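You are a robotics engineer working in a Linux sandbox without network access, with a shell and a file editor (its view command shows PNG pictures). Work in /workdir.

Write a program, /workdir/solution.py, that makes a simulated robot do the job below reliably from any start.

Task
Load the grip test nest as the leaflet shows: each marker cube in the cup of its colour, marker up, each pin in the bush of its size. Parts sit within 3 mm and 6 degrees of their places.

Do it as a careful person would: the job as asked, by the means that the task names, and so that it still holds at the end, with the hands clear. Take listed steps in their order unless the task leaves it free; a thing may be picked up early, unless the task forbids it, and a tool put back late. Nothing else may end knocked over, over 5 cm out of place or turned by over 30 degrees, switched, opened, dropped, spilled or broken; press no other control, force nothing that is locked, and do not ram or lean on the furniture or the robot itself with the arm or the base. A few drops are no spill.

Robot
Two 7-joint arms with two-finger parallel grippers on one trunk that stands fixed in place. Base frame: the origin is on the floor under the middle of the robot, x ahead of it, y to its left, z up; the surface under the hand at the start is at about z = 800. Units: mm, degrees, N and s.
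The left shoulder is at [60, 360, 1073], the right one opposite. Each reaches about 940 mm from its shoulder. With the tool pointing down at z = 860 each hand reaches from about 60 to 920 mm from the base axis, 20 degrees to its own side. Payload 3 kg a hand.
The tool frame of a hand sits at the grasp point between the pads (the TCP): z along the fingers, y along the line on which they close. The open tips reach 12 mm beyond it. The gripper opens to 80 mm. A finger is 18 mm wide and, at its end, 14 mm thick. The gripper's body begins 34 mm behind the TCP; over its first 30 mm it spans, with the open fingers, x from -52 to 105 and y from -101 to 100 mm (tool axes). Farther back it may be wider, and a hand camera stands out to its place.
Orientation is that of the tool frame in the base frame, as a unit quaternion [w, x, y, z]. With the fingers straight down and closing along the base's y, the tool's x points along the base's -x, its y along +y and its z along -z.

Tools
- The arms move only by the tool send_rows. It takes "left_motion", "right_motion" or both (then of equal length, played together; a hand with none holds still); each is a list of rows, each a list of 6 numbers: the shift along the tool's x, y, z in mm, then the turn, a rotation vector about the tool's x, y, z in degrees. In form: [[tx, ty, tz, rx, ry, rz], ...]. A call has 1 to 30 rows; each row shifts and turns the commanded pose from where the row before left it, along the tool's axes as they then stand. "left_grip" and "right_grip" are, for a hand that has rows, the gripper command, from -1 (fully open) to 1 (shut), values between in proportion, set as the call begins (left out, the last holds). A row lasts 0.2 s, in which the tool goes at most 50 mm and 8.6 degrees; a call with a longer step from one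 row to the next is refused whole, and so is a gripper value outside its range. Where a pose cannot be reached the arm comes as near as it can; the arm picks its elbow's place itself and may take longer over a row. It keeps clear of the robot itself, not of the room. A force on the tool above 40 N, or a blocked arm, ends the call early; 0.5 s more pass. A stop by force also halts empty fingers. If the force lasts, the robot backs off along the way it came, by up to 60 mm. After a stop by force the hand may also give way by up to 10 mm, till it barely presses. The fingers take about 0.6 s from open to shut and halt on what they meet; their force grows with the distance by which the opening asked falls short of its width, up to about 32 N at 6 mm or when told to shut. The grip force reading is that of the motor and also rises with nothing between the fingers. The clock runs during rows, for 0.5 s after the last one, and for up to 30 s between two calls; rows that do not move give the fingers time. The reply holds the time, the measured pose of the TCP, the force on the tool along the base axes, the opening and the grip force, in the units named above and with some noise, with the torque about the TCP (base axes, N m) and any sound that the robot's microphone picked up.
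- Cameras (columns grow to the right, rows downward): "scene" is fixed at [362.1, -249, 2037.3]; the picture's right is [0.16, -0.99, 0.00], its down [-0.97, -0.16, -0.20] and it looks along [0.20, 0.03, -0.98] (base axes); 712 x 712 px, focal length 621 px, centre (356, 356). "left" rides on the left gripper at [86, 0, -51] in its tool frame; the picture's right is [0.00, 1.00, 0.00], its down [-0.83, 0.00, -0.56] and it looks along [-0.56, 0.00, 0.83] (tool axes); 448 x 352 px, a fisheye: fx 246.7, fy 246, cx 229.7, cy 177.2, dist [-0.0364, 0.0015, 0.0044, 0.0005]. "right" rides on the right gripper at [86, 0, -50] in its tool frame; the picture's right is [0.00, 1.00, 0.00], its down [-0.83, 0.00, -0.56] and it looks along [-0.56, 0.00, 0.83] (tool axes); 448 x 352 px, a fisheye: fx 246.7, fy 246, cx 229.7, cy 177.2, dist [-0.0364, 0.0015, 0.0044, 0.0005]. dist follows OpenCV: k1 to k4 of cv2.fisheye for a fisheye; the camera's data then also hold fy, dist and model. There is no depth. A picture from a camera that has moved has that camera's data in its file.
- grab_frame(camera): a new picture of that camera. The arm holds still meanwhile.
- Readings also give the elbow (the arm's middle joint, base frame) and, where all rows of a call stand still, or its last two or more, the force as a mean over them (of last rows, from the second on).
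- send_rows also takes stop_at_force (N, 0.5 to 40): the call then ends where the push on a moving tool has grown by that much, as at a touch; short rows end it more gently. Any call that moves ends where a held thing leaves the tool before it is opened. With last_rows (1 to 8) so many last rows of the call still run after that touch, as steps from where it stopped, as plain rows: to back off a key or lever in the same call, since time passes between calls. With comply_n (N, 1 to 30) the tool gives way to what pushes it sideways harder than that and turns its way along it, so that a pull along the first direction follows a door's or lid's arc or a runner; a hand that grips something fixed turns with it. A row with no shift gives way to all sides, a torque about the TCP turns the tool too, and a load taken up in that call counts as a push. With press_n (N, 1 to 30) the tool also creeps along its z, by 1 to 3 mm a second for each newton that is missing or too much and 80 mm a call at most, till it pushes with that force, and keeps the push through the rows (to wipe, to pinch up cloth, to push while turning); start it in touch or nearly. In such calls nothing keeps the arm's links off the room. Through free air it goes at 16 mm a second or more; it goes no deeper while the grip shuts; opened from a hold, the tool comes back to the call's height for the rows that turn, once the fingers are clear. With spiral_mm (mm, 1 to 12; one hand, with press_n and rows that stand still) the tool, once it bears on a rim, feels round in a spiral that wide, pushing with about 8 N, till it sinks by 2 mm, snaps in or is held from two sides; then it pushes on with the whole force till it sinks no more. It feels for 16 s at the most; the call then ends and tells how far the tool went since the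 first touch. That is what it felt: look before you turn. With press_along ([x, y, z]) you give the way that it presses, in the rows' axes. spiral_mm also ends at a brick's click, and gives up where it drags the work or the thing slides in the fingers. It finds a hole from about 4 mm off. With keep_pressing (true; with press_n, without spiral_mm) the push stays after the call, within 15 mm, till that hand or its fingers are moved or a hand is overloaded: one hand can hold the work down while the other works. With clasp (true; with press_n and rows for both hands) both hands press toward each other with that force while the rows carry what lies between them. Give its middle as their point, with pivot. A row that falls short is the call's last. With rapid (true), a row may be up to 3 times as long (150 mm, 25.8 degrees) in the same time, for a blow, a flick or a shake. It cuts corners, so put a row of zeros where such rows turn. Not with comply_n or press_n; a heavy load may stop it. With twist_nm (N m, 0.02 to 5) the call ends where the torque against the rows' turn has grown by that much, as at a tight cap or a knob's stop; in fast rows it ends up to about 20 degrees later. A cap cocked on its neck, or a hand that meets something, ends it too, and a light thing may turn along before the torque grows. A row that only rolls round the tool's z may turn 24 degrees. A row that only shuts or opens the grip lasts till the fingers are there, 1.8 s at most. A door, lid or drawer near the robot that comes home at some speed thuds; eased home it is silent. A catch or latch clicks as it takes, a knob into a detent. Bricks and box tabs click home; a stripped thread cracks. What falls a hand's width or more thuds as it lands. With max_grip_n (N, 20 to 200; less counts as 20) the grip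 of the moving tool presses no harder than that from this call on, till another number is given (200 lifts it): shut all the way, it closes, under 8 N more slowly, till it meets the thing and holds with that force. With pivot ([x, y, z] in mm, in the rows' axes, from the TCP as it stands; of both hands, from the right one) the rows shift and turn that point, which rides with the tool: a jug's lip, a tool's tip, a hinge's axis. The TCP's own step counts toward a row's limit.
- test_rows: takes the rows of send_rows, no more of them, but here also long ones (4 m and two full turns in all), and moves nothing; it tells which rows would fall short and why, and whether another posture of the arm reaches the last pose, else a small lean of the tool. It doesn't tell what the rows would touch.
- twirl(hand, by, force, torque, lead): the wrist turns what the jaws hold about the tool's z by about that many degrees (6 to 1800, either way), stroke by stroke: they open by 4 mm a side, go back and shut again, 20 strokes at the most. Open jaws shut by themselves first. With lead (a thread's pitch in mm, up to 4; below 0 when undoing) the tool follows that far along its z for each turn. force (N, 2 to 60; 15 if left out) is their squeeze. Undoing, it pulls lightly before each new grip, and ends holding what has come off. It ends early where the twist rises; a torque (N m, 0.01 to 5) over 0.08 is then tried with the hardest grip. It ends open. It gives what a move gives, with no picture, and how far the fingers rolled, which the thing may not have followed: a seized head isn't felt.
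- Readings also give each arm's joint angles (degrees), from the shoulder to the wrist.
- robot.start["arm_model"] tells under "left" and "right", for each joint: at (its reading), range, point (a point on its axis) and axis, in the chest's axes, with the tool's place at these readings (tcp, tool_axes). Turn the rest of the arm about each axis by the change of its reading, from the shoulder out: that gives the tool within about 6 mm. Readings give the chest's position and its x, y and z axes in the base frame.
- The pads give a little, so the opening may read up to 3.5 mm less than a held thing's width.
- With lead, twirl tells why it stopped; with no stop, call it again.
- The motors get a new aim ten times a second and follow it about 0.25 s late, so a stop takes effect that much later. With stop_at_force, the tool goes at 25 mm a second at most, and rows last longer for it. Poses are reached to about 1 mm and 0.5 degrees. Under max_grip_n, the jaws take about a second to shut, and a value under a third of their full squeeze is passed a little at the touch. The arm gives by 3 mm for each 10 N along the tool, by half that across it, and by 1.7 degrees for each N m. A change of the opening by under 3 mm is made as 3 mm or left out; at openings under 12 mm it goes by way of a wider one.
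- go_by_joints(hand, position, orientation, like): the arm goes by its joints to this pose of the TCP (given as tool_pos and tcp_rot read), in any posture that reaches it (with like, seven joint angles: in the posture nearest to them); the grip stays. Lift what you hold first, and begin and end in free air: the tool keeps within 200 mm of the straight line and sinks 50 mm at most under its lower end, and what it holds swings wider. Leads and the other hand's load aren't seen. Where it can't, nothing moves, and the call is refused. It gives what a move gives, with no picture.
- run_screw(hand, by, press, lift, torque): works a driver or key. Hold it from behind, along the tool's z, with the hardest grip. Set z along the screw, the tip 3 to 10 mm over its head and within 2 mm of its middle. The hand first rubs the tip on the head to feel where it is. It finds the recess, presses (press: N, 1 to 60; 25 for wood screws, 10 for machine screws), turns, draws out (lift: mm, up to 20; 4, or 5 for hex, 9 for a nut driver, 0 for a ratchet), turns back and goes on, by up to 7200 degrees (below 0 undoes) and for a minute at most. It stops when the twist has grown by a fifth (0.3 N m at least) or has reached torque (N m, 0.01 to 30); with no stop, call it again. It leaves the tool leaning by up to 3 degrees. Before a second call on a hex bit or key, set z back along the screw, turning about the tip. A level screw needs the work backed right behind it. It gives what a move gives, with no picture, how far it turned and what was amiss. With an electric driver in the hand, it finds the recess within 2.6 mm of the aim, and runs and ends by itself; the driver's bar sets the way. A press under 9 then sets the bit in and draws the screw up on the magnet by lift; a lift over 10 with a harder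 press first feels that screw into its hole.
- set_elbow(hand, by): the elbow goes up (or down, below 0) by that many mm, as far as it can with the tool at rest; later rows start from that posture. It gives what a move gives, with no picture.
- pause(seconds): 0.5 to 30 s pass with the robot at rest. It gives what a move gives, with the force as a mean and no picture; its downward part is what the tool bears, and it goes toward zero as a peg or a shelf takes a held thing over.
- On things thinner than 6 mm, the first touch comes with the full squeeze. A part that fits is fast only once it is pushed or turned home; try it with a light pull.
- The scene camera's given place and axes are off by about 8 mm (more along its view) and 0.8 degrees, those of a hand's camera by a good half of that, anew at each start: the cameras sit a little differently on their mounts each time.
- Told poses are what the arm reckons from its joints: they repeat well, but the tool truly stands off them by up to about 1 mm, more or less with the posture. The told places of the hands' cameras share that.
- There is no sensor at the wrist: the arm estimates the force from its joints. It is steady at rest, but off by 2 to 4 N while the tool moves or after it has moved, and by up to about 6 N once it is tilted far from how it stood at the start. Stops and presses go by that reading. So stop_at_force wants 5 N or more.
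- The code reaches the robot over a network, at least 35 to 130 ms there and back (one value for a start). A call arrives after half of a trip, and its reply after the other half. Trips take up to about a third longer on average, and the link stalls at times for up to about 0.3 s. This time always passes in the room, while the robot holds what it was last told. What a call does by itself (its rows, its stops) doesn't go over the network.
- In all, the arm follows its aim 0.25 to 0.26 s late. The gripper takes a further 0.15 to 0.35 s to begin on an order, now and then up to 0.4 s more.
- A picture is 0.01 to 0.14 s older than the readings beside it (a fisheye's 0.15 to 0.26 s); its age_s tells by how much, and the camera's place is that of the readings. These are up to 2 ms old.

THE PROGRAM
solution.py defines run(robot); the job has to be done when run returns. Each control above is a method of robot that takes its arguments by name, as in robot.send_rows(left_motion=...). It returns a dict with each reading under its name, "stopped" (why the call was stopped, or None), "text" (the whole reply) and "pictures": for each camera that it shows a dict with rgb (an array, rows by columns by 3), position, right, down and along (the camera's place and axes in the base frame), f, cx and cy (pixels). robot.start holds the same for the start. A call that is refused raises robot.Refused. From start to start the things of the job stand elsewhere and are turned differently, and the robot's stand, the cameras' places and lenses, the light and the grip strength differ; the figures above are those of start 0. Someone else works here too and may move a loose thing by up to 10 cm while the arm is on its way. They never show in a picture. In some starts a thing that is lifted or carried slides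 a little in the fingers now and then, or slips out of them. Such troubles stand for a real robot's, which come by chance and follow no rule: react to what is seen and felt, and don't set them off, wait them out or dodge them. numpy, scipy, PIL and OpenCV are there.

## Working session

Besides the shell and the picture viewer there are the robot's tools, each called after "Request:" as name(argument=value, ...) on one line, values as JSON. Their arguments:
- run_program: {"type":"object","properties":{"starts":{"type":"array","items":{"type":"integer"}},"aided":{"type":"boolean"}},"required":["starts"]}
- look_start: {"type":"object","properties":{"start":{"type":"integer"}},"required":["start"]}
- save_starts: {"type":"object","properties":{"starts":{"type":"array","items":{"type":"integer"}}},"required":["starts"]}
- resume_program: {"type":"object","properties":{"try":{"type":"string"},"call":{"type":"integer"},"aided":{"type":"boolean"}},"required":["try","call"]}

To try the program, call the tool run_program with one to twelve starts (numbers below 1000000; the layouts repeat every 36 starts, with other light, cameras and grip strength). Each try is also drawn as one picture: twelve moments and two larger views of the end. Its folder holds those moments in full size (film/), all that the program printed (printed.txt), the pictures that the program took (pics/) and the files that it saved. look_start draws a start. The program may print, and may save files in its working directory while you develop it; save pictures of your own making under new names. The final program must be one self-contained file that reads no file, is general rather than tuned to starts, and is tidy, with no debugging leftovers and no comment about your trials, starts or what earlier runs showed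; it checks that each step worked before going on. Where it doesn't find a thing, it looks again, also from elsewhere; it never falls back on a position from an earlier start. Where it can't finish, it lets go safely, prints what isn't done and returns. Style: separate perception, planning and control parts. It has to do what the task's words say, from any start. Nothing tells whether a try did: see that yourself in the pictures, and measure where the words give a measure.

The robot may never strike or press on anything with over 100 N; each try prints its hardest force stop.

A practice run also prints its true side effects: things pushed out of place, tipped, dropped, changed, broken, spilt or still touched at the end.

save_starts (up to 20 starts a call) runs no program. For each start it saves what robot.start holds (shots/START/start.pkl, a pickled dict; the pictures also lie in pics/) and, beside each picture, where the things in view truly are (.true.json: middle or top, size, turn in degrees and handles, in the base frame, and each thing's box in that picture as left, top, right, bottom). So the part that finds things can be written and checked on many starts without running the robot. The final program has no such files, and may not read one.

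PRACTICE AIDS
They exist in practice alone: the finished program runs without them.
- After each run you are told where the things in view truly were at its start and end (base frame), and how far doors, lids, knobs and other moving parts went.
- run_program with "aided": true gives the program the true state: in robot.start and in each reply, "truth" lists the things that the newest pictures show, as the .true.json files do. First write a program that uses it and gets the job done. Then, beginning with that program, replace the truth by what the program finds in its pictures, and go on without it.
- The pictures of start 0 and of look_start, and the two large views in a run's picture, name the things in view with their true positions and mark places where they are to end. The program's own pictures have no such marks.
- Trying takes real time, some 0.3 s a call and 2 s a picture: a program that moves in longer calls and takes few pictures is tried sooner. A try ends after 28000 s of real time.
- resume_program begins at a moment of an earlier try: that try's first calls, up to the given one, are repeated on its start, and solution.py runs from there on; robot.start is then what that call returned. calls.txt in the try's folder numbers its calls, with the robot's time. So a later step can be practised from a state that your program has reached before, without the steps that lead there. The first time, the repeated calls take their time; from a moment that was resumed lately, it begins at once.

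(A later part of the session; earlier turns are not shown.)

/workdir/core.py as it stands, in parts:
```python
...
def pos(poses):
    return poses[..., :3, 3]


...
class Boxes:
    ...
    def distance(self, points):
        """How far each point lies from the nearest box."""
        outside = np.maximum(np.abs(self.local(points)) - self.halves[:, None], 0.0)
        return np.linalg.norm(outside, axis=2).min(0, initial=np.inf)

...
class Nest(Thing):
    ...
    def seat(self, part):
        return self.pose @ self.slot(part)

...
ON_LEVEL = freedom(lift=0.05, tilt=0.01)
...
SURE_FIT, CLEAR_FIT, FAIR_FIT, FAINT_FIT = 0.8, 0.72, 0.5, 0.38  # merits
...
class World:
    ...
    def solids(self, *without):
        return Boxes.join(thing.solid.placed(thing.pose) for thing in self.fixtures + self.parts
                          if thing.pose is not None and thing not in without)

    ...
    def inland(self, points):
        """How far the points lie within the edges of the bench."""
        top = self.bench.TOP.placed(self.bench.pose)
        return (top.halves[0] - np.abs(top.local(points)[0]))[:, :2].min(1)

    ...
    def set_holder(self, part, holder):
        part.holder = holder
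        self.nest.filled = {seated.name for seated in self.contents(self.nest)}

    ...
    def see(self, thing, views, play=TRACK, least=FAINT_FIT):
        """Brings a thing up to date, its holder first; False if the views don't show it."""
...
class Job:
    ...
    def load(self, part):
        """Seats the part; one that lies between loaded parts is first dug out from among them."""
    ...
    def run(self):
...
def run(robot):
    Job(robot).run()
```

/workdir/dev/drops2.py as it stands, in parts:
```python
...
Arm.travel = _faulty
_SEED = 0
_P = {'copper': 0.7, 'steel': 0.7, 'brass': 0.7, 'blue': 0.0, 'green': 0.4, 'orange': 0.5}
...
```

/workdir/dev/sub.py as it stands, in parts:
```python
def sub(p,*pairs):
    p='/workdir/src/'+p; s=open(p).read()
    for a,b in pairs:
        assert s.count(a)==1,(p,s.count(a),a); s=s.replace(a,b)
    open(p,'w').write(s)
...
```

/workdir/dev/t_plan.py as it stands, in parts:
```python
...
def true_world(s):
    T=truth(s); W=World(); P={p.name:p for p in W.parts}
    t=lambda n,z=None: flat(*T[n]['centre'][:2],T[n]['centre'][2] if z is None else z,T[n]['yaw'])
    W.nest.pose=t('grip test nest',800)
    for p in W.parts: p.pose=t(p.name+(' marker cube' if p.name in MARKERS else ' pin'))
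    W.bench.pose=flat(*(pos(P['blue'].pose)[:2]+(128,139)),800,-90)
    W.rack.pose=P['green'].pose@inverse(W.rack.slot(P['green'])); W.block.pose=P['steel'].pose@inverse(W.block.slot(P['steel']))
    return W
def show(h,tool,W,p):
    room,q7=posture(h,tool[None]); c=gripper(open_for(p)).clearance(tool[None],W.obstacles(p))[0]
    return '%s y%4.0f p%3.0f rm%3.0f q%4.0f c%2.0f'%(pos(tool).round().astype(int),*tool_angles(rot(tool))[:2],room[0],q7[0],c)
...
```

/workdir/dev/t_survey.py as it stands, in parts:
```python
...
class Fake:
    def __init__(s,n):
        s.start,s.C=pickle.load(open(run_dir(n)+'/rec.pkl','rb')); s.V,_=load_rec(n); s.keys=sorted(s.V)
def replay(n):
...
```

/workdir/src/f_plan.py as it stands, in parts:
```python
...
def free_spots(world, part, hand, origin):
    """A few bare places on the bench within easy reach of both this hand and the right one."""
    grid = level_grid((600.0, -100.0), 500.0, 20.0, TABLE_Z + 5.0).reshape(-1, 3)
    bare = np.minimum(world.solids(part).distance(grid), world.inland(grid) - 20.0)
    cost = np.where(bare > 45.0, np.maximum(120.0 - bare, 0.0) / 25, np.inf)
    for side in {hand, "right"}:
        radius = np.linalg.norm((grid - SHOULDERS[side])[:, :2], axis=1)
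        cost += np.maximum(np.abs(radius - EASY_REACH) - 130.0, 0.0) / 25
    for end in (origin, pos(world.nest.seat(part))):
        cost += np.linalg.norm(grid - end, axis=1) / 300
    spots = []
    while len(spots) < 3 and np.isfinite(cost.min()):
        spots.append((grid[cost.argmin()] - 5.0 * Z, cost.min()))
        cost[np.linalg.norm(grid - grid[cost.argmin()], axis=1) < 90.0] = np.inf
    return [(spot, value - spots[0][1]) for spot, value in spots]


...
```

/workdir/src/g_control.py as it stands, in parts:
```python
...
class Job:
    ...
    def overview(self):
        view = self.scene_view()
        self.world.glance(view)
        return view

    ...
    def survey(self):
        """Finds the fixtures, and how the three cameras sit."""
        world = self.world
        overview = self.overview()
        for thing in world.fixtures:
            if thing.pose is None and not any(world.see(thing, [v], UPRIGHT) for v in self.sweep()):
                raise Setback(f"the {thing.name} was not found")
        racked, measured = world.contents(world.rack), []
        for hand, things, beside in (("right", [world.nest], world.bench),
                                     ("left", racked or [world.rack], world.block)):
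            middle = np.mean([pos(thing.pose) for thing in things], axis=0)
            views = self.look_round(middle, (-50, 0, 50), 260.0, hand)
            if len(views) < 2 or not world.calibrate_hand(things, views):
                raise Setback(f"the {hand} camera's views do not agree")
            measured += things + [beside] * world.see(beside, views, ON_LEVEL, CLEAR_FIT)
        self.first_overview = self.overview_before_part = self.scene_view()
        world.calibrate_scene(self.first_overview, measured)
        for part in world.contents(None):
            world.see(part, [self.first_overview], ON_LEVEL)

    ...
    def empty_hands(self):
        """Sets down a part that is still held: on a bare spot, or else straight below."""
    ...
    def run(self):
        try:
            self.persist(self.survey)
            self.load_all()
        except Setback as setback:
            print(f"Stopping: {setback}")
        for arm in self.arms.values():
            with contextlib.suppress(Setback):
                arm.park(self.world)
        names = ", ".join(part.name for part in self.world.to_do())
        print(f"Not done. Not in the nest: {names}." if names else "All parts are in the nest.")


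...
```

Request:
run_program(starts=[0,10])

```text
start 0: the program ran to its end; ended at 427 s after 239 calls; force stops 0; side effects: none; picture: runs/016_start0/film.png
truly, at the start (base frame, mm): grip test nest middle [617.0, -294.0, 827.0], turned -102.0 degrees; blue marker cube middle [707.0, -745.0, 819.0], turned -93.0 degrees; green marker cube middle [480.0, 24.0, 827.0], turned -88.0 degrees; orange marker cube middle [546.0, 27.0, 827.0], turned -88.0 degrees; red marker cube middle [478.0, 90.0, 827.0], turned -89.0 degrees; yellow marker cube middle [544.0, 93.0, 827.0], turned -89.0 degrees; copper pin middle [779.0, 248.0, 836.0], turned -118.0 degrees; steel pin middle [799.0, 286.0, 836.0], turned -118.0 degrees; brass pin middle [818.0, 323.0, 836.0], turned -118.0 degrees; chequered calibration board middle [555.0, 285.0, 807.0], turned -86.0 degrees; blank sheet middle [642.0, -278.0, 800.0], its own corners [[493.0, -173.0, 800.0], [493.0, -383.0, 800.0], [790.0, -383.0, 800.0], [790.0, -173.0, 800.0]], 100% lying open; parts scale tare button middle [514.0, 435.0, 819.0], slid to -0.0 (shut 0.0, open 2.0); parts scale middle [600.0, 490.0, 809.0], turned -90.0 degrees; pin block middle [799.0, 286.0, 815.0], turned -118.0 degrees; cube rack middle [513.0, 26.0, 811.0], turned -88.0 degrees; red stop button middle [885.0, 195.0, 870.0], slid to 0.0 (shut 0.0, open 8.0)
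truly, at the end (base frame, mm): grip test nest middle [618.0, -293.0, 827.0], turned -102.0 degrees; blue marker cube middle [707.0, -745.0, 819.0], turned -93.0 degrees; green marker cube middle [480.0, 24.0, 827.0], turned -88.0 degrees; orange marker cube middle [546.0, 27.0, 827.0], turned -88.0 degrees; red marker cube middle [478.0, 90.0, 827.0], turned -89.0 degrees; yellow marker cube middle [544.0, 93.0, 827.0], turned -89.0 degrees; copper pin middle [730.0, -255.0, 838.0], turned 124.0 degrees; steel pin middle [717.0, -314.0, 838.0], turned -155.0 degrees; brass pin middle [705.0, -373.0, 838.0], turned -161.0 degrees; parts scale tare button middle [514.0, 435.0, 819.0], slid to -0.0 (shut 0.0, open 2.0); parts scale middle [600.0, 490.0, 809.0], turned -90.0 degrees
truly, parts that move: parts scale tare button slides from 0 (shut) to 2 (open) mm: -0 at the start, -0 to -0 on the way, -0 at the end; red stop button slides from 0 (shut) to 8 (open) mm: 0 at the start, 0 to 0 on the way, 0 at the end; console power switch turns from -12 (shut) to 12 (open) degrees: 12 at the start, 12 to 12 on the way, 12 at the end; calibrate button slides from 0 (shut) to 3 (open) mm: -0 at the start, -0 to -0 on the way, -0 at the end; scan button slides from 0 (shut) to 3 (open) mm: -0 at the start, -0 to -0 on the way, -0 at the end; clear button slides from 0 (shut) to 3 (open) mm: -0 at the start, -0 to -0 on the way, -0 at the end; camera dial turns from -45 (shut) to 45 (open) degrees: -45 at the start, -45 to -45 on the way, -45 at the end; clamp wheel turns from 0 (shut) to 360 (open) degrees: 350 at the start, 350 to 350 on the way, 350 at the end
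copper: it slipped out of the fingers
steel: it slipped out of the fingers
brass: it slipped out of the fingers
All parts are in the nest.

start 10: the program ran to its end; ended at 495 s after 274 calls; force stops 0; side effects: none; picture: runs/016_start10/film.png
truly, at the start (base frame, mm): grip test nest middle [756.0, -330.0, 827.0], turned -89.0 degrees; blue marker cube middle [807.0, -795.0, 819.0], turned -93.0 degrees; green marker cube middle [611.0, -95.0, 827.0], turned -81.0 degrees; orange marker cube middle [676.0, -84.0, 827.0], turned -81.0 degrees; red marker cube middle [601.0, -30.0, 827.0], turned -82.0 degrees; yellow marker cube middle [666.0, -19.0, 827.0], turned -82.0 degrees; copper pin middle [821.0, 161.0, 836.0], turned -95.0 degrees; steel pin middle [825.0, 203.0, 836.0], turned -95.0 degrees; brass pin middle [829.0, 244.0, 836.0], turned -95.0 degrees; chequered calibration board middle [655.0, 235.0, 807.0], turned -86.0 degrees; cube rack middle [644.0, -90.0, 811.0], turned -81.0 degrees; parts scale tare button middle [614.0, 385.0, 819.0], slid to -0.0 (shut 0.0, open 2.0); blank sheet middle [742.0, -328.0, 800.0], its own corners [[593.0, -223.0, 800.0], [593.0, -433.0, 800.0], [890.0, -433.0, 800.0], [890.0, -223.0, 800.0]], 100% lying open; pin block middle [825.0, 203.0, 815.0], turned -95.0 degrees; parts scale middle [700.0, 440.0, 809.0], turned -90.0 degrees
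truly, at the end (base frame, mm): grip test nest middle [757.0, -329.0, 827.0], turned -88.0 degrees; blue marker cube middle [807.0, -795.0, 819.0], turned -93.0 degrees; green marker cube middle [611.0, -95.0, 827.0], turned -81.0 degrees; orange marker cube middle [676.0, -84.0, 827.0], turned -81.0 degrees; red marker cube middle [601.0, -30.0, 827.0], turned -82.0 degrees; yellow marker cube middle [666.0, -19.0, 827.0], turned -82.0 degrees; copper pin middle [858.0, -265.0, 838.0], turned -134.0 degrees; steel pin middle [859.0, -326.0, 838.0], turned -28.0 degrees; brass pin middle [861.0, -386.0, 838.0], turned 23.0 degrees
truly, parts that move: parts scale tare button slides from 0 (shut) to 2 (open) mm: -0 at the start, -0 to -0 on the way, -0 at the end; console power switch turns from -12 (shut) to 12 (open) degrees: 12 at the start, 12 to 12 on the way, 12 at the end; clear button slides from 0 (shut) to 3 (open) mm: -0 at the start, -0 to -0 on the way, -0 at the end; calibrate button slides from 0 (shut) to 3 (open) mm: -0 at the start, -0 to -0 on the way, -0 at the end; scan button slides from 0 (shut) to 3 (open) mm: -0 at the start, -0 to -0 on the way, -0 at the end; red stop button slides from 0 (shut) to 8 (open) mm: 0 at the start, 0 to 0 on the way, 0 at the end; camera dial turns from -45 (shut) to 45 (open) degrees: -45 at the start, -45 to -45 on the way, -45 at the end
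steel: it slipped out of the fingers
brass: it slipped out of the fingers
All parts are in the nest.
```

```bash
cd /workdir && for s in 0 10; do echo == $s; grep -n "PLAN\|INJECT\|DISCOVER\|SETBACK\|held\|CHECK\|PLACE" runs/016_start$s/log.txt | sed 's/  */ /g' | cut -c1-125 | grep -v "held.*d \[ *-\?0\.[0-9]* *-\?0\.[0-9]* *-\?0\.[0-9]* "; done; grep -A9 "PLAN skew" runs/016_start*/log.txt | grep "_grip'\]" | cut -c1-130
```

```text
== 0
57:PLAN copper left cost 10.4 open 33 0.3s
66:PLACE copper seat=False cost 10.0 [340. -40. 830.] y165.2 t0.0
69:INJECT drop copper console [740.4 81.6 890.8]
71:SETBACK it slipped out of the fingers
85: DISCOVER copper [703.2 65.5 818. ] 3 True [705.2 66.61 810.34] y-68.0 t89.9 m0.94 None 1.1s
86:PLAN skew copper left open 45 skew 36
94:PLACE copper seat=False cost 12.0 [340. -40. 830.] y-135.6 t0.0
97: held copper [-4.85 -1.65 14.93] d [-2.67 -1.65 3.68 -0.03 2.93 -0.05] m0.65 n11 0.8s
102:PLAN copper right cost 0.1 open 33 1.0s
112:PLACE copper seat=True cost 0.0 [ 730.09 -258.2 837.74] y-177.6 t0.1
115: held copper [-0.33 -0.42 13.39] d [-1.06 -0.42 -0.01 -0.15 0. 0. ] m0.66 n33 0.8s
128: CHECK copper [0.64 0. ]
135:PLAN steel left cost 10.7 open 25 0.4s
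144:PLACE steel seat=False cost 10.0 [340. -40. 830.] y-105.0 t0.0
147:INJECT drop steel console [754.6 54.8 892.3]
149:SETBACK it slipped out of the fingers
163: DISCOVER steel [729.95 90.82 818. ] 3 True [737.8 97.77 807.36] y23.3 t85.2 m0.57 None 12.4s
164:PLAN skew steel left open 28 skew 24
172:PLACE steel seat=False cost 12.5 [340. -40. 830.] y31.9 t180.0
180:PLAN steel right cost 0.1 open 25 0.9s
204: DISCOVER steel [341.44 -35.71 818. ] 3 True [337.25 -35.57 829.38] y0.0 t0.1 m0.88 None 2.6s
205:PLAN steel right cost 0.1 open 25 0.5s
213:PLACE steel seat=True cost 0.1 [ 717.29 -316.1 838.01] y-57.5 t0.0
229: CHECK steel [0.76 0. ]
236:PLAN brass left cost 10.3 open 29 0.3s
245:PLACE brass seat=False cost 10.0 [340. -40. 830.] y-164.9 t0.0
248:INJECT drop brass console [723.4 59. 889.6]
250:SETBACK it slipped out of the fingers
265: DISCOVER brass [672.78 69.95 818. ] 3 True [676.32 72.82 807.54] y71.1 t90.0 m0.96 None 1.2s
266:PLAN skew brass right open 52 skew 48
276:PLACE brass seat=False cost 12.3 [ 700. -100. 830.] y21.9 t0.0
284:PLAN brass right cost 0.0 open 29 0.5s
292:PLACE brass seat=True cost 0.0 [ 704.52 -374.33 838. ] y2.6 t0.0
295: held brass [-1.03 -0.5 13.98] d [-1.27 -0.5 -0.02 0.03 0. 0. ] m0.64 n32 0.7s
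309: CHECK brass [0.76 0. ]
323: CHECK copper [0.86 0. ]
326: CHECK steel [0.67 0. ]
329: CHECK brass [0.49 0. ]
== 10
57:PLAN copper left cost 10.5 open 33 0.3s
66:PLACE copper seat=False cost 10.1 [480. 120. 830.] y-85.2 t0.0
73:SETBACK the way is out of the left arm's reach
81:PLAN copper right cost 1.3 open 33 0.9s
90:PLACE copper seat=True cost 0.4 [ 856.83 -268.85 837.94] y-133.9 t0.1
97:SETBACK the way is out of the right arm's reach
114: CHECK copper [1.72 0. ]
121:PLAN steel left cost 10.5 open 25 0.4s
130:PLACE steel seat=False cost 10.1 [480. 120. 830.] y-85.1 t0.0
137:SETBACK the way is out of the left arm's reach
145:PLAN steel right cost 1.3 open 25 1.0s
154:PLACE steel seat=True cost 0.5 [ 858.55 -329.21 838.04] y-133.9 t0.0
157:INJECT drop steel console [828.6 -26. 891.7]
159:SETBACK it slipped out of the fingers
174: DISCOVER steel [786.69 -53.42 818. ] 3 True [789.63 -45.07 807.89] y123.8 t90.0 m0.66 None 12.1s
175:PLAN skew steel right open 35 skew 36
183:PLACE steel seat=False cost 27.9 [ 460. -200. 806.5] y110.0 t90.0
186: held steel [-13.54 -0.37 9.21] d [-5.78 -0.37 -0.02 -0. -0. 0.46] m0.48 n21 1.1s
191:PLAN skew steel left open 28 skew 24
201:PLACE steel seat=False cost 12.2 [ 460. -180. 830.] y-170.2 t180.0
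204: held steel [-2.92 -0.16 11.07] d [-0.95 -0.16 -1.63 -0. 0. -0. ] m0.47 n7 1.1s
209:PLAN steel right cost 1.7 open 25 0.9s
219:PLACE steel seat=True cost 0.7 [ 858.55 -329.21 838.04] y-163.9 t180.0
237: CHECK steel [0.5 0. ]
244:PLAN brass left cost 10.3 open 29 0.3s
253:PLACE brass seat=False cost 10.1 [480. 120. 830.] y-130.4 t0.0
260:SETBACK the way is out of the left arm's reach
268:PLAN brass right cost 1.3 open 29 0.7s
277:PLACE brass seat=True cost 0.6 [ 860.25 -388.31 838.01] y-178.8 t0.0
280:INJECT drop brass console [816.6 15.4 887.9]
282:SETBACK it slipped out of the fingers
296: DISCOVER brass [803.01 41.59 818. ] 3 True [808.47 47.03 809.35] y5.6 t90.0 m0.97 None 1.2s
297:PLAN skew brass left open 52 skew 48
305:PLACE brass seat=False cost 12.2 [ 460. -180. 830.] y171.5 t180.0
308: held brass [-10.64 -0.69 15.94] d [-9.33 -0.69 4.1 -0.02 0. -0.03] m0.62 n10 0.7s
309:PLACE brass seat=False cost 12.2 [ 460. -180. 830.] y171.5 t180.0
317:PLAN brass right cost 1.7 open 29 0.7s
326:PLACE brass seat=True cost 0.8 [ 860.25 -388.31 838.01] y121.2 t180.0
341: CHECK brass [2.2 0. ]
355: CHECK copper [1.21 0. ]
358: CHECK steel [0.27 0. ]
361: CHECK brass [0.5 0. ]
runs/016_start0/log.txt-#56 85s l 8 [696.8, 63.3, 921.0] [ 58.  -29.9  -0.2] w 45.0 F [-0.8, -1.6, 0.2] q [ 62  44 -40  91  -4  52
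runs/016_start0/log.txt-#60 93s l 6 [696.2, 62.4, 820.1] [ 57.6 -30.2   0.2] w 20.5 F [-2.5, 0.3, 0.0] q [ 60  54 -36  90  -3  44 
runs/016_start0/log.txt-#116 206s l 15 [733.8, 105.8, 923.2] [-42.3 -30.1   0.3] w 27.3 F [0.7, -3.0, -0.8] q [ 10  32  12 107  21
runs/016_start0/log.txt-#120 215s l 6 [734.5, 106.1, 818.4] [-46.3 -30.1  -0.3] w 11.5 F [3.3, -1.3, 2.4] q [  6  45  17 104  24  
runs/016_start0/log.txt-#196 350s r 23 [686.4, 69.2, 924.5] [113.2 -29.9   0.1] w 51.5 F [-0.6, -1.0, 0.7] q [  26   46    3   73 
runs/016_start0/log.txt-#200 358s r 6 [685.6, 69.8, 820.0] [112.8 -30.    0.4] w 16.1 F [-1.2, 0.1, 4.1] q [  27   56    3   72   
runs/016_start10/log.txt-#127 217s r 15 [782.8, -49.5, 918.0] [-2.3 -0.2 -0. ] w 35.0 F [-0.3, 0.1, 1.6] q [19 57  8 54 -7 70 28] 
runs/016_start10/log.txt-#131 226s r 6 [783.5, -50.3, 815.9] [-2.2  0.3  0.2] w 11.9 F [0.0, 0.7, 2.4] q [20 66  7 52 -7 63 28] ['
runs/016_start10/log.txt-#144 254s l 22 [449.6, -202.9, 920.1] [ -4.4 -30.   -0.3] w 27.6 F [-0.2, 2.7, 1.5] q [ 18  39  48 104 -7
runs/016_start10/log.txt-#148 262s l 6 [450.8, -203.9, 816.7] [ -3.4 -30.2   0.2] w 12.2 F [-1.6, 1.2, 4.6] q [ 23  50  41 101 -84
runs/016_start10/log.txt-#228 410s l 12 [808.5, 55.7, 919.7] [-36.4 -30.3  -0. ] w 52.1 F [-2.6, 1.1, 1.3] q [ 10  46  14  85  -2 
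runs/016_start10/log.txt-#232 418s l 6 [807.1, 56.0, 818.0] [-37.  -30.1  -0. ] w 16.4 F [-1.4, 0.3, 2.4] q [ 11  57  14  81  -3  
```

```bash
cd /workdir && cp -r src src_v3 && awk 'length>100{print FILENAME":"FNR": "$0}' src/*.py | sed 's/^src\///' ; python - <<'E'
import ast,re,collections
s=open('/workdir/core.py').read(); t=ast.parse(s)
names=set()
for n in ast.walk(t):
    if isinstance(n,(ast.FunctionDef,ast.ClassDef)): names.add(n.name)
    if isinstance(n,ast.Name) and isinstance(n.ctx,ast.Store): names.add(n.id)
    if isinstance(n,ast.Attribute) and isinstance(n.ctx,ast.Store): names.add(n.attr)
    if isinstance(n,ast.alias): names.add(n.asname or n.name)
print('once:',[n for n in names if len(re.findall(r'\b'+n+r'\b',s))<2])
for f in ast.walk(t):
    if isinstance(f,ast.FunctionDef):
        used={n.id for n in ast.walk(f) if isinstance(n,ast.Name) and isinstance(n.ctx,ast.Load)}
        st={n.id for n in ast.walk(f) if isinstance(n,ast.Name) and isinstance(n.ctx,ast.Store)}|{a.arg for a in f.args.args}
        u=st-used-{'_','self','cls'}
        if u: print(f.name,u)
E
```

```text
b_shapes.py:64:         for a, b in itertools.product(np.outer((1, -1), np.eye(3)[i]), np.outer((1, -1), np.eye(3)[j])):
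b_shapes.py:184:             rim = circle(end * (self.HALF - self.CHAMFER / 2), self.radius - self.CHAMFER / 2, colour)
c_view.py:68:         inside = ((pixels > margin) & (pixels < np.array(self.rgb.shape[1::-1]) - 1 - margin)).all(-1)
c_view.py:119:     response = np.where(group.contrast.any(1)[:, None], np.einsum("nkc,nc->nk", slope, group.contrast),
c_view.py:172:             rest = Boxes.join(t.solid.placed(p) for (t, _), p in zip(guesses, places) if t is not thing)
c_view.py:173:             matches = match_edges(view, visible_edges(thing, places[index], view, others + rest), window)
c_view.py:174:             sightings.append((index, view, matches, transform(inverse(places[index]), matches.points)))
c_view.py:187:                 weight = matches.weights / (1 + (error / max(0.4, window / 3)) ** 2) / PIXEL_NOISE ** 2
c_view.py:193:             priors = [(whiten, twist_between(guess, place)) for (_, guess), place in zip(guesses, places)]
c_view.py:194:             priors.append((np.diag(1 / MOUNT_PLAY), twist_between(np.eye(4), (mount or Mount()).offset)))
c_view.py:213:     return [Fit(place, good / max(total, 1), good) for place, good, total in zip(places, confirmed, sought)]
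d_detect.py:66:         rings[name] = np.clip(cv2.filter2D(view.sample(view.project(grid), view.likeness(name)), -1, kernel), 0, 0.45)
d_detect.py:72:             total = total + cv2.warpAffine(plane, np.float32([[1, 0, -dx], [0, 1, -dy]]), plane.shape)
d_detect.py:123:         if unit(view.eye - points.mean(0)) @ rot(place)[:, 2] > 0.2 and view.shows(points, others).mean() > 0.6:
d_detect.py:173:                 if abs(np.linalg.norm(pair[0] - pair[1]) - np.linalg.norm(local[0] - local[1])) < 14]
e_world.py:121:             return [on_table(thing.pose) @ flat(x, y, 0) for x in range(-36, 37, 12) for y in (-14, 0, 14)]
e_world.py:192:         known = [pos(holder.pose @ holder.slot(part)) for holder in (part.store, self.nest) if holder]
e_world.py:209:             if tops.distance(spot[None]) < 25.0 and all(np.linalg.norm(spot - s) > 15.0 for s in spots):
e_world.py:255:             found = credible(part, [streak, *holes]) + credible(part, lowered, SHIFT_ONLY, COARSE[1:])
e_world.py:305:         results = fit_together([(thing, thing.pose) for thing in things], views, self.solids(*things),
e_world.py:360:         feet = view.project(np.array([transform(at, foot) for at in (view.tool @ grip, moved.pose)]))
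e_world.py:361:         if (merit(moved) > max(merit(best) + lead, FAINT_FIT) and np.linalg.norm(feet[0] - feet[1]) > 3.5
f_plan.py:10: PARKED_ARMS = Boxes.join((gripper(80.0).grown(35.0) + FOREARM_AT_REST).placed(PARKED[h]) for h in HANDS)
f_plan.py:34:     bend = np.degrees(np.arccos(np.clip((np.sum(reach ** 2, -1) - a * a - b * b) / (2 * a * b), -1, 1)))
f_plan.py:60:         cost[near] = np.where(room > 3, (np.maximum(20 - room, 0) / 6) ** 2 + np.abs(last_joint) / 150, np.inf)
f_plan.py:64:         cost[usable] += np.where(clear > 0.15, 8 * np.maximum(1 - clear, 0) + (2 - clear) / 2, np.inf)
f_plan.py:300:             costs = own_costs + strain(hand, tools, body, obstacles) + distrust(failures, hand, tools)
f_plan.py:303:                 usable = usable[body.clearance(drawn_back(tools[usable], distance), obstacles, 1.0) > 0]
f_plan.py:338:     tools = pose(target - axes @ pos(CAMERA) - (distance + farther)[:, None] * (axes @ rot(CAMERA)[:, 2]), axes)
f_plan.py:357:     count = int(max(apart(start, goal)[0] / 18.0, np.linalg.norm(last - first) / 4.0) + 40 * bend) + 2
g_control.py:51:         self.tool = pose(reply[f"{self.hand}_tool_pos"], Rotation.from_quat((x, y, z, w)).as_matrix())
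g_control.py:284:             if any(self.search_at(part, spot) for spot in self.world.coloured_spots(part, view)[:2]):
g_control.py:338:         """Looks at the held part and the nest; returns the tool pose that puts the part in place."""
once: ['adaptiveThreshWinSizeMin', 'polygonalApproxAccuracyRate', 'adaptiveThreshWinSizeMax', 'perspectiveRemovePixelPerCell', 'minMarkerDistanceRate', 'perspectiveRemoveIgnoredMarginPerCell', 'errorCorrectionRate', 'adaptiveThreshWinSizeStep', '__add__']
edges {'eye'}
width {'grip'}
edges {'eye'}
survey {'overview'}
```

```bash
cd /workdir/dev && export OMP_NUM_THREADS=1 OPENBLAS_NUM_THREADS=1 && cat > replay.py <<'E'
"""replay.py CORE RUNDIR OUT: feeds recorded replies to a program and stores the orders that it gives"""
import sys,pickle,importlib.util,numpy as np
spec=importlib.util.spec_from_file_location('m',sys.argv[1]); m=importlib.util.module_from_spec(spec); spec.loader.exec_module(m)
S,C=pickle.load(open(sys.argv[2]+'/rec.pkl','rb')); out=[]
class Done(BaseException): pass
class R:
    start=S
    class Refused(Exception): pass
    def __getattr__(s,name):
        def call(**k):
            if len(out)>=len(C) or C[len(out)][0]!=name: print('diverged at',len(out),name); raise Done
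            out.append((name,k)); r=C[len(out)-1][2]
            if isinstance(r,str): raise s.Refused(r)
            return r
        return call
try: m.run(R())
except Done: pass
print(len(out),'of',len(C))
try: old=pickle.load(open(sys.argv[3],'rb'))
except FileNotFoundError: pickle.dump(out,open(sys.argv[3],'wb')); sys.exit()
worst=0
for i,((n,a),(n2,b)) in enumerate(zip(old,out)):
    assert a.keys()==b.keys(),(i,a.keys(),b.keys())
    for k in a:
        if isinstance(a[k],str): assert a[k]==b[k]
        elif np.shape(a[k])!=np.shape(b[k]): print('shape',i,k); break
        else:
            d=np.abs(np.subtract(a[k],b[k])).max(); worst=max(worst,d)
            if d>1e-3: print('diff',i,k,d)
print('worst',worst,len(old),len(out))
E
cp ../core.py /tmp/core_old.py; rm -f /tmp/o110.pkl /tmp/o111.pkl; (timeout 500 python replay.py /tmp/core_old.py ../runs/014_start110 /tmp/o110.pkl &  timeout 500 python replay.py /tmp/core_old.py ../runs/014_start111 /tmp/o111.pkl; wait)
```

```text
blue: the right arm fell short of its aim
diverged at 36 test_rows
36 of 248
blue: the right arm fell short of its aim
diverged at 37 test_rows
37 of 348
```

```bash
cd /workdir/dev && export OMP_NUM_THREADS=1 OPENBLAS_NUM_THREADS=1 && cat > e.py <<'E'
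from sub import *
sub('f_plan.py',
("""    cost = np.where(bare > 45.0, np.maximum(120.0 - bare, 0.0) / 25, np.inf)
""","""    cost = np.where(bare > 45.0, np.maximum(120.0 - bare, 0.0) / 25, np.inf)
    cost += np.maximum(230.0 - world.inland(grid), 0.0) / 30  # a part that falls may roll far
"""))
sub('g_control.py',
("""        overview = self.overview()
        for thing in world.fixtures:""","""        self.overview()
        for thing in world.fixtures:"""),
("""            measured += things + [beside] * world.see(beside, views, ON_LEVEL, CLEAR_FIT)
""","""            measured += things
            if world.see(beside, views, ON_LEVEL, CLEAR_FIT):
                measured.append(beside)
"""),
("""            print(f"Stopping: {setback}")
""","""            print(f"Stopping: {setback}")
        self.empty_hands()
"""))
E
python e.py && sed -i 's/^_SEED = 0/_SEED = 5/' drops2.py && ../build.sh dev dev/drops2.py && sed -i "s/gripper(open_for(p)).clearance/gripper(50).clearance/" t_plan.py && python - <<'E'
from util import *
from t_plan import true_world
for s in range(0,36,2):
    W=true_world(s)
    for p in W.parts[:5]: p.pose=W.nest.seat(p); W.set_holder(p,W.nest)
    p=W.parts[7]; sp=free_spots(W,p,'left',pos(p.pose)); print(s,[(x[:2].astype(int).tolist(),int(W.inland(x[None])[0]),int(W.solids(p).distance(x[None])[0])) for x,c in sp[:2]])
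E
```

```text
0 [([440, -160], 235, 72), ([640, 0], 435, 49)]
2 [([520, -140], 215, 79), ([460, -60], 155, 103)]
4 [([480, -140], 225, 87), ([440, 180], 185, 96)]
6 [([560, -60], 305, 118), ([520, 40], 265, 127)]
8 [([500, 100], 245, 122), ([500, -40], 245, 117)]
10 [([540, 100], 235, 93), ([480, 180], 175, 131)]
12 [([440, -160], 235, 128), ([440, -60], 235, 124)]
14 [([500, 60], 245, 119), ([500, -160], 245, 122)]
16 [([520, 120], 215, 92), ([460, 200], 155, 146)]
18 [([500, -80], 295, 122), ([460, -180], 255, 143)]
20 [([500, 140], 195, 115), ([520, 40], 215, 50)]
22 [([480, -40], 275, 121), ([460, -140], 255, 122)]
24 [([420, -140], 215, 103), ([440, 160], 235, 84)]
26 [([480, -120], 224, 124), ([460, -20], 205, 111)]
28 [([440, -120], 235, 117), ([420, -20], 215, 112)]
30 [([540, 120], 185, 120), ([540, 20], 185, 107)]
32 [([420, -140], 215, 105), ([400, 100], 195, 113)]
34 [([500, -140], 295, 121), ([460, -40], 255, 118)]
```

Request:
run_program(starts=[2,21,7])

```text
start 2: the program ran to its end; ended at 660 s after 386 calls; force stops 0; side effects: none; picture: runs/017_start2/film.png
truly, at the start (base frame, mm): grip test nest middle [718.0, -291.0, 827.0], turned -81.0 degrees; blue marker cube middle [807.0, -745.0, 819.0], turned -93.0 degrees; green marker cube middle [588.0, 18.0, 827.0], turned -68.0 degrees; orange marker cube middle [649.0, 43.0, 827.0], turned -68.0 degrees; red marker cube middle [563.0, 79.0, 827.0], turned -69.0 degrees; yellow marker cube middle [624.0, 104.0, 827.0], turned -69.0 degrees; copper pin middle [799.0, 250.0, 836.0], turned -82.0 degrees; steel pin middle [793.0, 292.0, 836.0], turned -82.0 degrees; brass pin middle [787.0, 333.0, 836.0], turned -82.0 degrees; blank sheet middle [742.0, -278.0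, 800.0], its own corners [[593.0, -173.0, 800.0], [593.0, -383.0, 800.0], [890.0, -383.0, 800.0], [890.0, -173.0, 800.0]], 100% lying open; chequered calibration board middle [655.0, 285.0, 807.0], turned -86.0 degrees; parts scale tare button middle [614.0, 435.0, 819.0], slid to -0.0 (shut 0.0, open 2.0); cube rack middle [619.0, 31.0, 811.0], turned -68.0 degrees; pin block middle [793.0, 292.0, 815.0], turned -82.0 degrees; parts scale middle [700.0, 490.0, 809.0], turned -90.0 degrees; drop area sheet middle [737.0, -551.0, 800.0], its own corners [[588.0, -446.0, 800.0], [588.0, -656.0, 800.0], [885.0, -656.0, 800.0], [885.0, -446.0, 800.0]], 100% lying open
truly, at the end (base frame, mm): grip test nest middle [718.0, -290.0, 827.0], turned -80.0 degrees; blue marker cube middle [693.0, -294.0, 861.0], turned -35.0 degrees; green marker cube middle [622.0, -245.0, 831.0], turned -65.0 degrees; orange marker cube middle [643.0, -364.0, 831.0], turned -110.0 degrees; red marker cube middle [763.0, -343.0, 845.0], turned -80.0 degrees; yellow marker cube middle [742.0, -224.0, 845.0], turned -50.0 degrees; copper pin middle [808.0, -213.0, 838.0], turned -65.0 degrees; steel pin middle [819.0, -272.0, 838.0], turned -95.0 degrees; brass pin middle [830.0, -331.0, 838.0], turned 175.0 degrees
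truly, parts that move: parts scale tare button slides from 0 (shut) to 2 (open) mm: -0 at the start, -0 to -0 on the way, -0 at the end; calibrate button slides from 0 (shut) to 3 (open) mm: -0 at the start, -0 to -0 on the way, -0 at the end; scan button slides from 0 (shut) to 3 (open) mm: -0 at the start, -0 to -0 on the way, -0 at the end; clear button slides from 0 (shut) to 3 (open) mm: -0 at the start, -0 to -0 on the way, -0 at the end; clamp wheel turns from 0 (shut) to 360 (open) degrees: 350 at the start, 350 to 350 on the way, 350 at the end; console power switch turns from -12 (shut) to 12 (open) degrees: 12 at the start, 12 to 12 on the way, 12 at the end; red stop button slides from 0 (shut) to 8 (open) mm: 0 at the start, 0 to 0 on the way, 0 at the end; camera dial turns from -45 (shut) to 45 (open) degrees: -45 at the start, -45 to -45 on the way, -45 at the end
blue: it slipped out of the fingers
green: it slipped out of the fingers
copper: it slipped out of the fingers
brass: it slipped out of the fingers
All parts are in the nest.

start 21: the program ran to its end; ended at 2202 s after 1101 calls; force stops 0; side effects: pin thick on the floor; picture: runs/017_start21/film.png
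truly, at the start (base frame, mm): grip test nest middle [772.0, -313.0, 827.0], turned -88.0 degrees; blue marker cube middle [807.0, -795.0, 819.0], turned -93.0 degrees; green marker cube middle [732.0, -19.0, 827.0], turned -85.0 degrees; orange marker cube middle [797.0, -12.0, 827.0], turned -85.0 degrees; red marker cube middle [725.0, 47.0, 827.0], turned -86.0 degrees; yellow marker cube middle [791.0, 53.0, 827.0], turned -86.0 degrees; copper pin middle [762.0, 186.0, 836.0], turned -104.0 degrees; steel pin middle [772.0, 226.0, 836.0], turned -104.0 degrees; brass pin middle [782.0, 267.0, 836.0], turned -104.0 degrees; parts scale tare button middle [614.0, 385.0, 819.0], slid to -0.0 (shut 0.0, open 2.0); chequered calibration board middle [655.0, 235.0, 807.0], turned -86.0 degrees; parts scale middle [700.0, 440.0, 809.0], turned -90.0 degrees; pin block middle [772.0, 226.0, 815.0], turned -104.0 degrees; blank sheet middle [742.0, -328.0, 800.0], its own corners [[593.0, -223.0, 800.0], [593.0, -433.0, 800.0], [890.0, -433.0, 800.0], [890.0, -223.0, 800.0]], 100% lying open; cube rack middle [764.0, -16.0, 811.0], turned -85.0 degrees; sponge middle [890.0, 450.0, 816.0]
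truly, at the end (base frame, mm): grip test nest middle [769.0, -313.0, 827.0], turned -88.0 degrees; blue marker cube middle [768.0, -275.0, 863.0], turned -54.0 degrees; green marker cube middle [641.0, -177.0, 819.0], turned 40.0 degrees; orange marker cube middle [750.0, -446.0, 819.0], turned -168.0 degrees; red marker cube middle [823.0, -306.0, 827.0], turned 104.0 degrees; yellow marker cube middle [803.0, -250.0, 845.0], turned -58.0 degrees; steel pin middle [772.0, 226.0, 836.0], turned -104.0 degrees; brass pin middle [782.0, 267.0, 836.0], turned -104.0 degrees; blank sheet middle [742.0, -329.0, 800.0], its own corners [[593.0, -225.0, 800.0], [594.0, -435.0, 800.0], [891.0, -434.0, 800.0], [890.0, -224.0, 800.0]], 100% lying open; drop area sheet middle [737.0, -601.0, 800.0], its own corners [[588.0, -496.0, 800.0], [588.0, -706.0, 800.0], [885.0, -706.0, 800.0], [885.0, -496.0, 800.0]], 100% lying open; nest leaflet middle [1055.0, -385.0, 933.0], turned -90.0 degrees; marker sheet middle [938.0, -655.0, 800.0], its own corners [[889.0, -603.0, 800.0], [889.0, -707.0, 800.0], [987.0, -707.0, 800.0], [987.0, -603.0, 800.0]], 100% lying open; cube rack middle [764.0, -15.0, 811.0], turned -85.0 degrees; marker pen middle [1030.0, -150.0, 809.0], turned -6.0 degrees
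truly, parts that move: parts scale tare button slides from 0 (shut) to 2 (open) mm: -0 at the start, -0 to -0 on the way, -0 at the end; console power switch turns from -12 (shut) to 12 (open) degrees: 12 at the start, 12 to 12 on the way, 12 at the end; clear button slides from 0 (shut) to 3 (open) mm: -0 at the start, -0 to -0 on the way, -0 at the end; calibrate button slides from 0 (shut) to 3 (open) mm: -0 at the start, -0 to -0 on the way, -0 at the end; scan button slides from 0 (shut) to 3 (open) mm: -0 at the start, -0 to -0 on the way, -0 at the end; red stop button slides from 0 (shut) to 8 (open) mm: 0 at the start, 0 to 0 on the way, 0 at the end; camera dial turns from -45 (shut) to 45 (open) degrees: -45 at the start, -45 to -45 on the way, -45 at the end; clamp wheel turns from 0 (shut) to 360 (open) degrees: 350 at the start, 350 to 350 on the way, 350 at the end
yellow: it slipped out of the fingers
green: it slipped out of the fingers
copper: it slipped out of the fingers
copper: it slipped out of the fingers
copper: it slipped out of the fingers
copper: it was not found
copper: it does not stay in one place
copper: it was not found
.py", line 2082, in choose_transfer
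    self.find(part)
    ~~~~~~~~~^^^^^^
  File "solution.py", line 2059, in find
    if any(self.search_at(part, spot) for spot in self.world.coloured_spots(part, view)[:2]):
       ~~~^^^^^^^^^^^^^^^^^^^^^^^^^^^^^^^^^^^^^^^^^^^^^^^^^^^^^^^^^^^^^^^^^^^^^^^^^^^^^^^^^^
  File "solution.py", line 2059, in <genexpr>
    if any(self.search_at(part, spot) for spot in self.world.coloured_spots(part, view)[:2]):
           ~~~~~~~~~~~~~~^^^^^^^^^^^^
  File "solution.py", line 2049, in search_at
    views = self.look_round(spot)
  File "solution.py", line 2016, in look_round
    self.arms[hand].travel(vantage, self.world, opening=80.0)
    ~~~~~~~~~~~~~~~~~~~~~~^^^^^^^^^^^^^^^^^^^^^^^^^^^^^^^^^^^
  File "solution.py", line 2329, in _faulty
    return _travel(self, goal, world, opening)
  File "solution.py", line 1885, in travel
    return self.follow(path, 30.0 if self.part else 45.0, opening)
           ~~~~~~~~~~~^^^^^^^^^^^^^^^^^^^^^^^^^^^^^^^^^^^^^^^^^^^^
  File "solution.py", line 1859, in follow
    stopped = self.send(rows, opening, **options)
  File "solution.py", line 1846, in send
    reply = self.call("send_rows", **options)
  File "solution.py", line 1830, in call
    return getattr(self.robot, control)(**arguments)
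           ~~~~~~~^^^^^^^^^^^^^^^^^^^^^
  File "solution.py", line 2335, in _capped
    if len(s.calls) > 1100: raise RuntimeError('too long')
                            ^^^^^^^^^^^^^^^^^^^^^^^^^^^^^^
RuntimeError: too long

start 7: the program ran to its end; ended at 678 s after 369 calls; force stops 0; side effects: none; picture: runs/017_start7/film.png
truly, at the start (base frame, mm): grip test nest middle [710.0, -293.0, 827.0], turned -100.0 degrees; blue marker cube middle [757.0, -745.0, 819.0], turned -93.0 degrees; green marker cube middle [647.0, 46.0, 827.0], turned -98.0 degrees; orange marker cube middle [712.0, 36.0, 827.0], turned -98.0 degrees; red marker cube middle [657.0, 111.0, 827.0], turned -99.0 degrees; yellow marker cube middle [722.0, 101.0, 827.0], turned -99.0 degrees; copper pin middle [710.0, 253.0, 836.0], turned -120.0 degrees; steel pin middle [731.0, 289.0, 836.0], turned -120.0 degrees; brass pin middle [752.0, 326.0, 836.0], turned -120.0 degrees; chequered calibration board middle [605.0, 285.0, 807.0], turned -86.0 degrees; parts scale tare button middle [564.0, 435.0, 819.0], slid to -0.0 (shut 0.0, open 2.0); pin block middle [731.0, 289.0, 815.0], turned -120.0 degrees; parts scale middle [650.0, 490.0, 809.0], turned -90.0 degrees; cube rack middle [680.0, 41.0, 811.0], turned -98.0 degrees; blank sheet middle [692.0, -278.0, 800.0], its own corners [[543.0, -173.0, 800.0], [543.0, -383.0, 800.0], [840.0, -383.0, 800.0], [840.0, -173.0, 800.0]], 100% lying open; red stop button middle [935.0, 195.0, 870.0], slid to 0.0 (shut 0.0, open 8.0)
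truly, at the end (base frame, mm): grip test nest middle [710.0, -292.0, 827.0], turned -100.0 degrees; blue marker cube middle [685.0, -287.0, 861.0], turned -55.0 degrees; green marker cube middle [635.0, -217.0, 831.0], turned -84.0 degrees; orange marker cube middle [615.0, -337.0, 831.0], turned -130.0 degrees; red marker cube middle [734.0, -357.0, 845.0], turned -100.0 degrees; yellow marker cube middle [755.0, -238.0, 845.0], turned -70.0 degrees; copper pin middle [821.0, -250.0, 838.0], turned -110.0 degrees; steel pin middle [810.0, -310.0, 838.0], turned -164.0 degrees; brass pin middle [801.0, -369.0, 838.0], turned 27.0 degrees; parts scale tare button middle [564.0, 435.0, 819.0], slid to -0.0 (shut 0.0, open 2.0)
truly, parts that move: parts scale tare button slides from 0 (shut) to 2 (open) mm: -0 at the start, -0 to -0 on the way, -0 at the end; red stop button slides from 0 (shut) to 8 (open) mm: 0 at the start, 0 to 0 on the way, 0 at the end; console power switch turns from -12 (shut) to 12 (open) degrees: 12 at the start, 12 to 12 on the way, 12 at the end; scan button slides from 0 (shut) to 3 (open) mm: -0 at the start, -0 to -0 on the way, -0 at the end; calibrate button slides from 0 (shut) to 3 (open) mm: -0 at the start, -0 to -0 on the way, -0 at the end; clear button slides from 0 (shut) to 3 (open) mm: -0 at the start, -0 to -0 on the way, -0 at the end; camera dial turns from -45 (shut) to 45 (open) degrees: -45 at the start, -45 to -45 on the way, -45 at the end; clamp wheel turns from 0 (shut) to 360 (open) degrees: 350 at the start, 350 to 350 on the way, 350 at the end
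copper: it slipped out of the fingers
steel: it slipped out of the fingers
brass: it slipped out of the fingers
All parts are in the nest.
```

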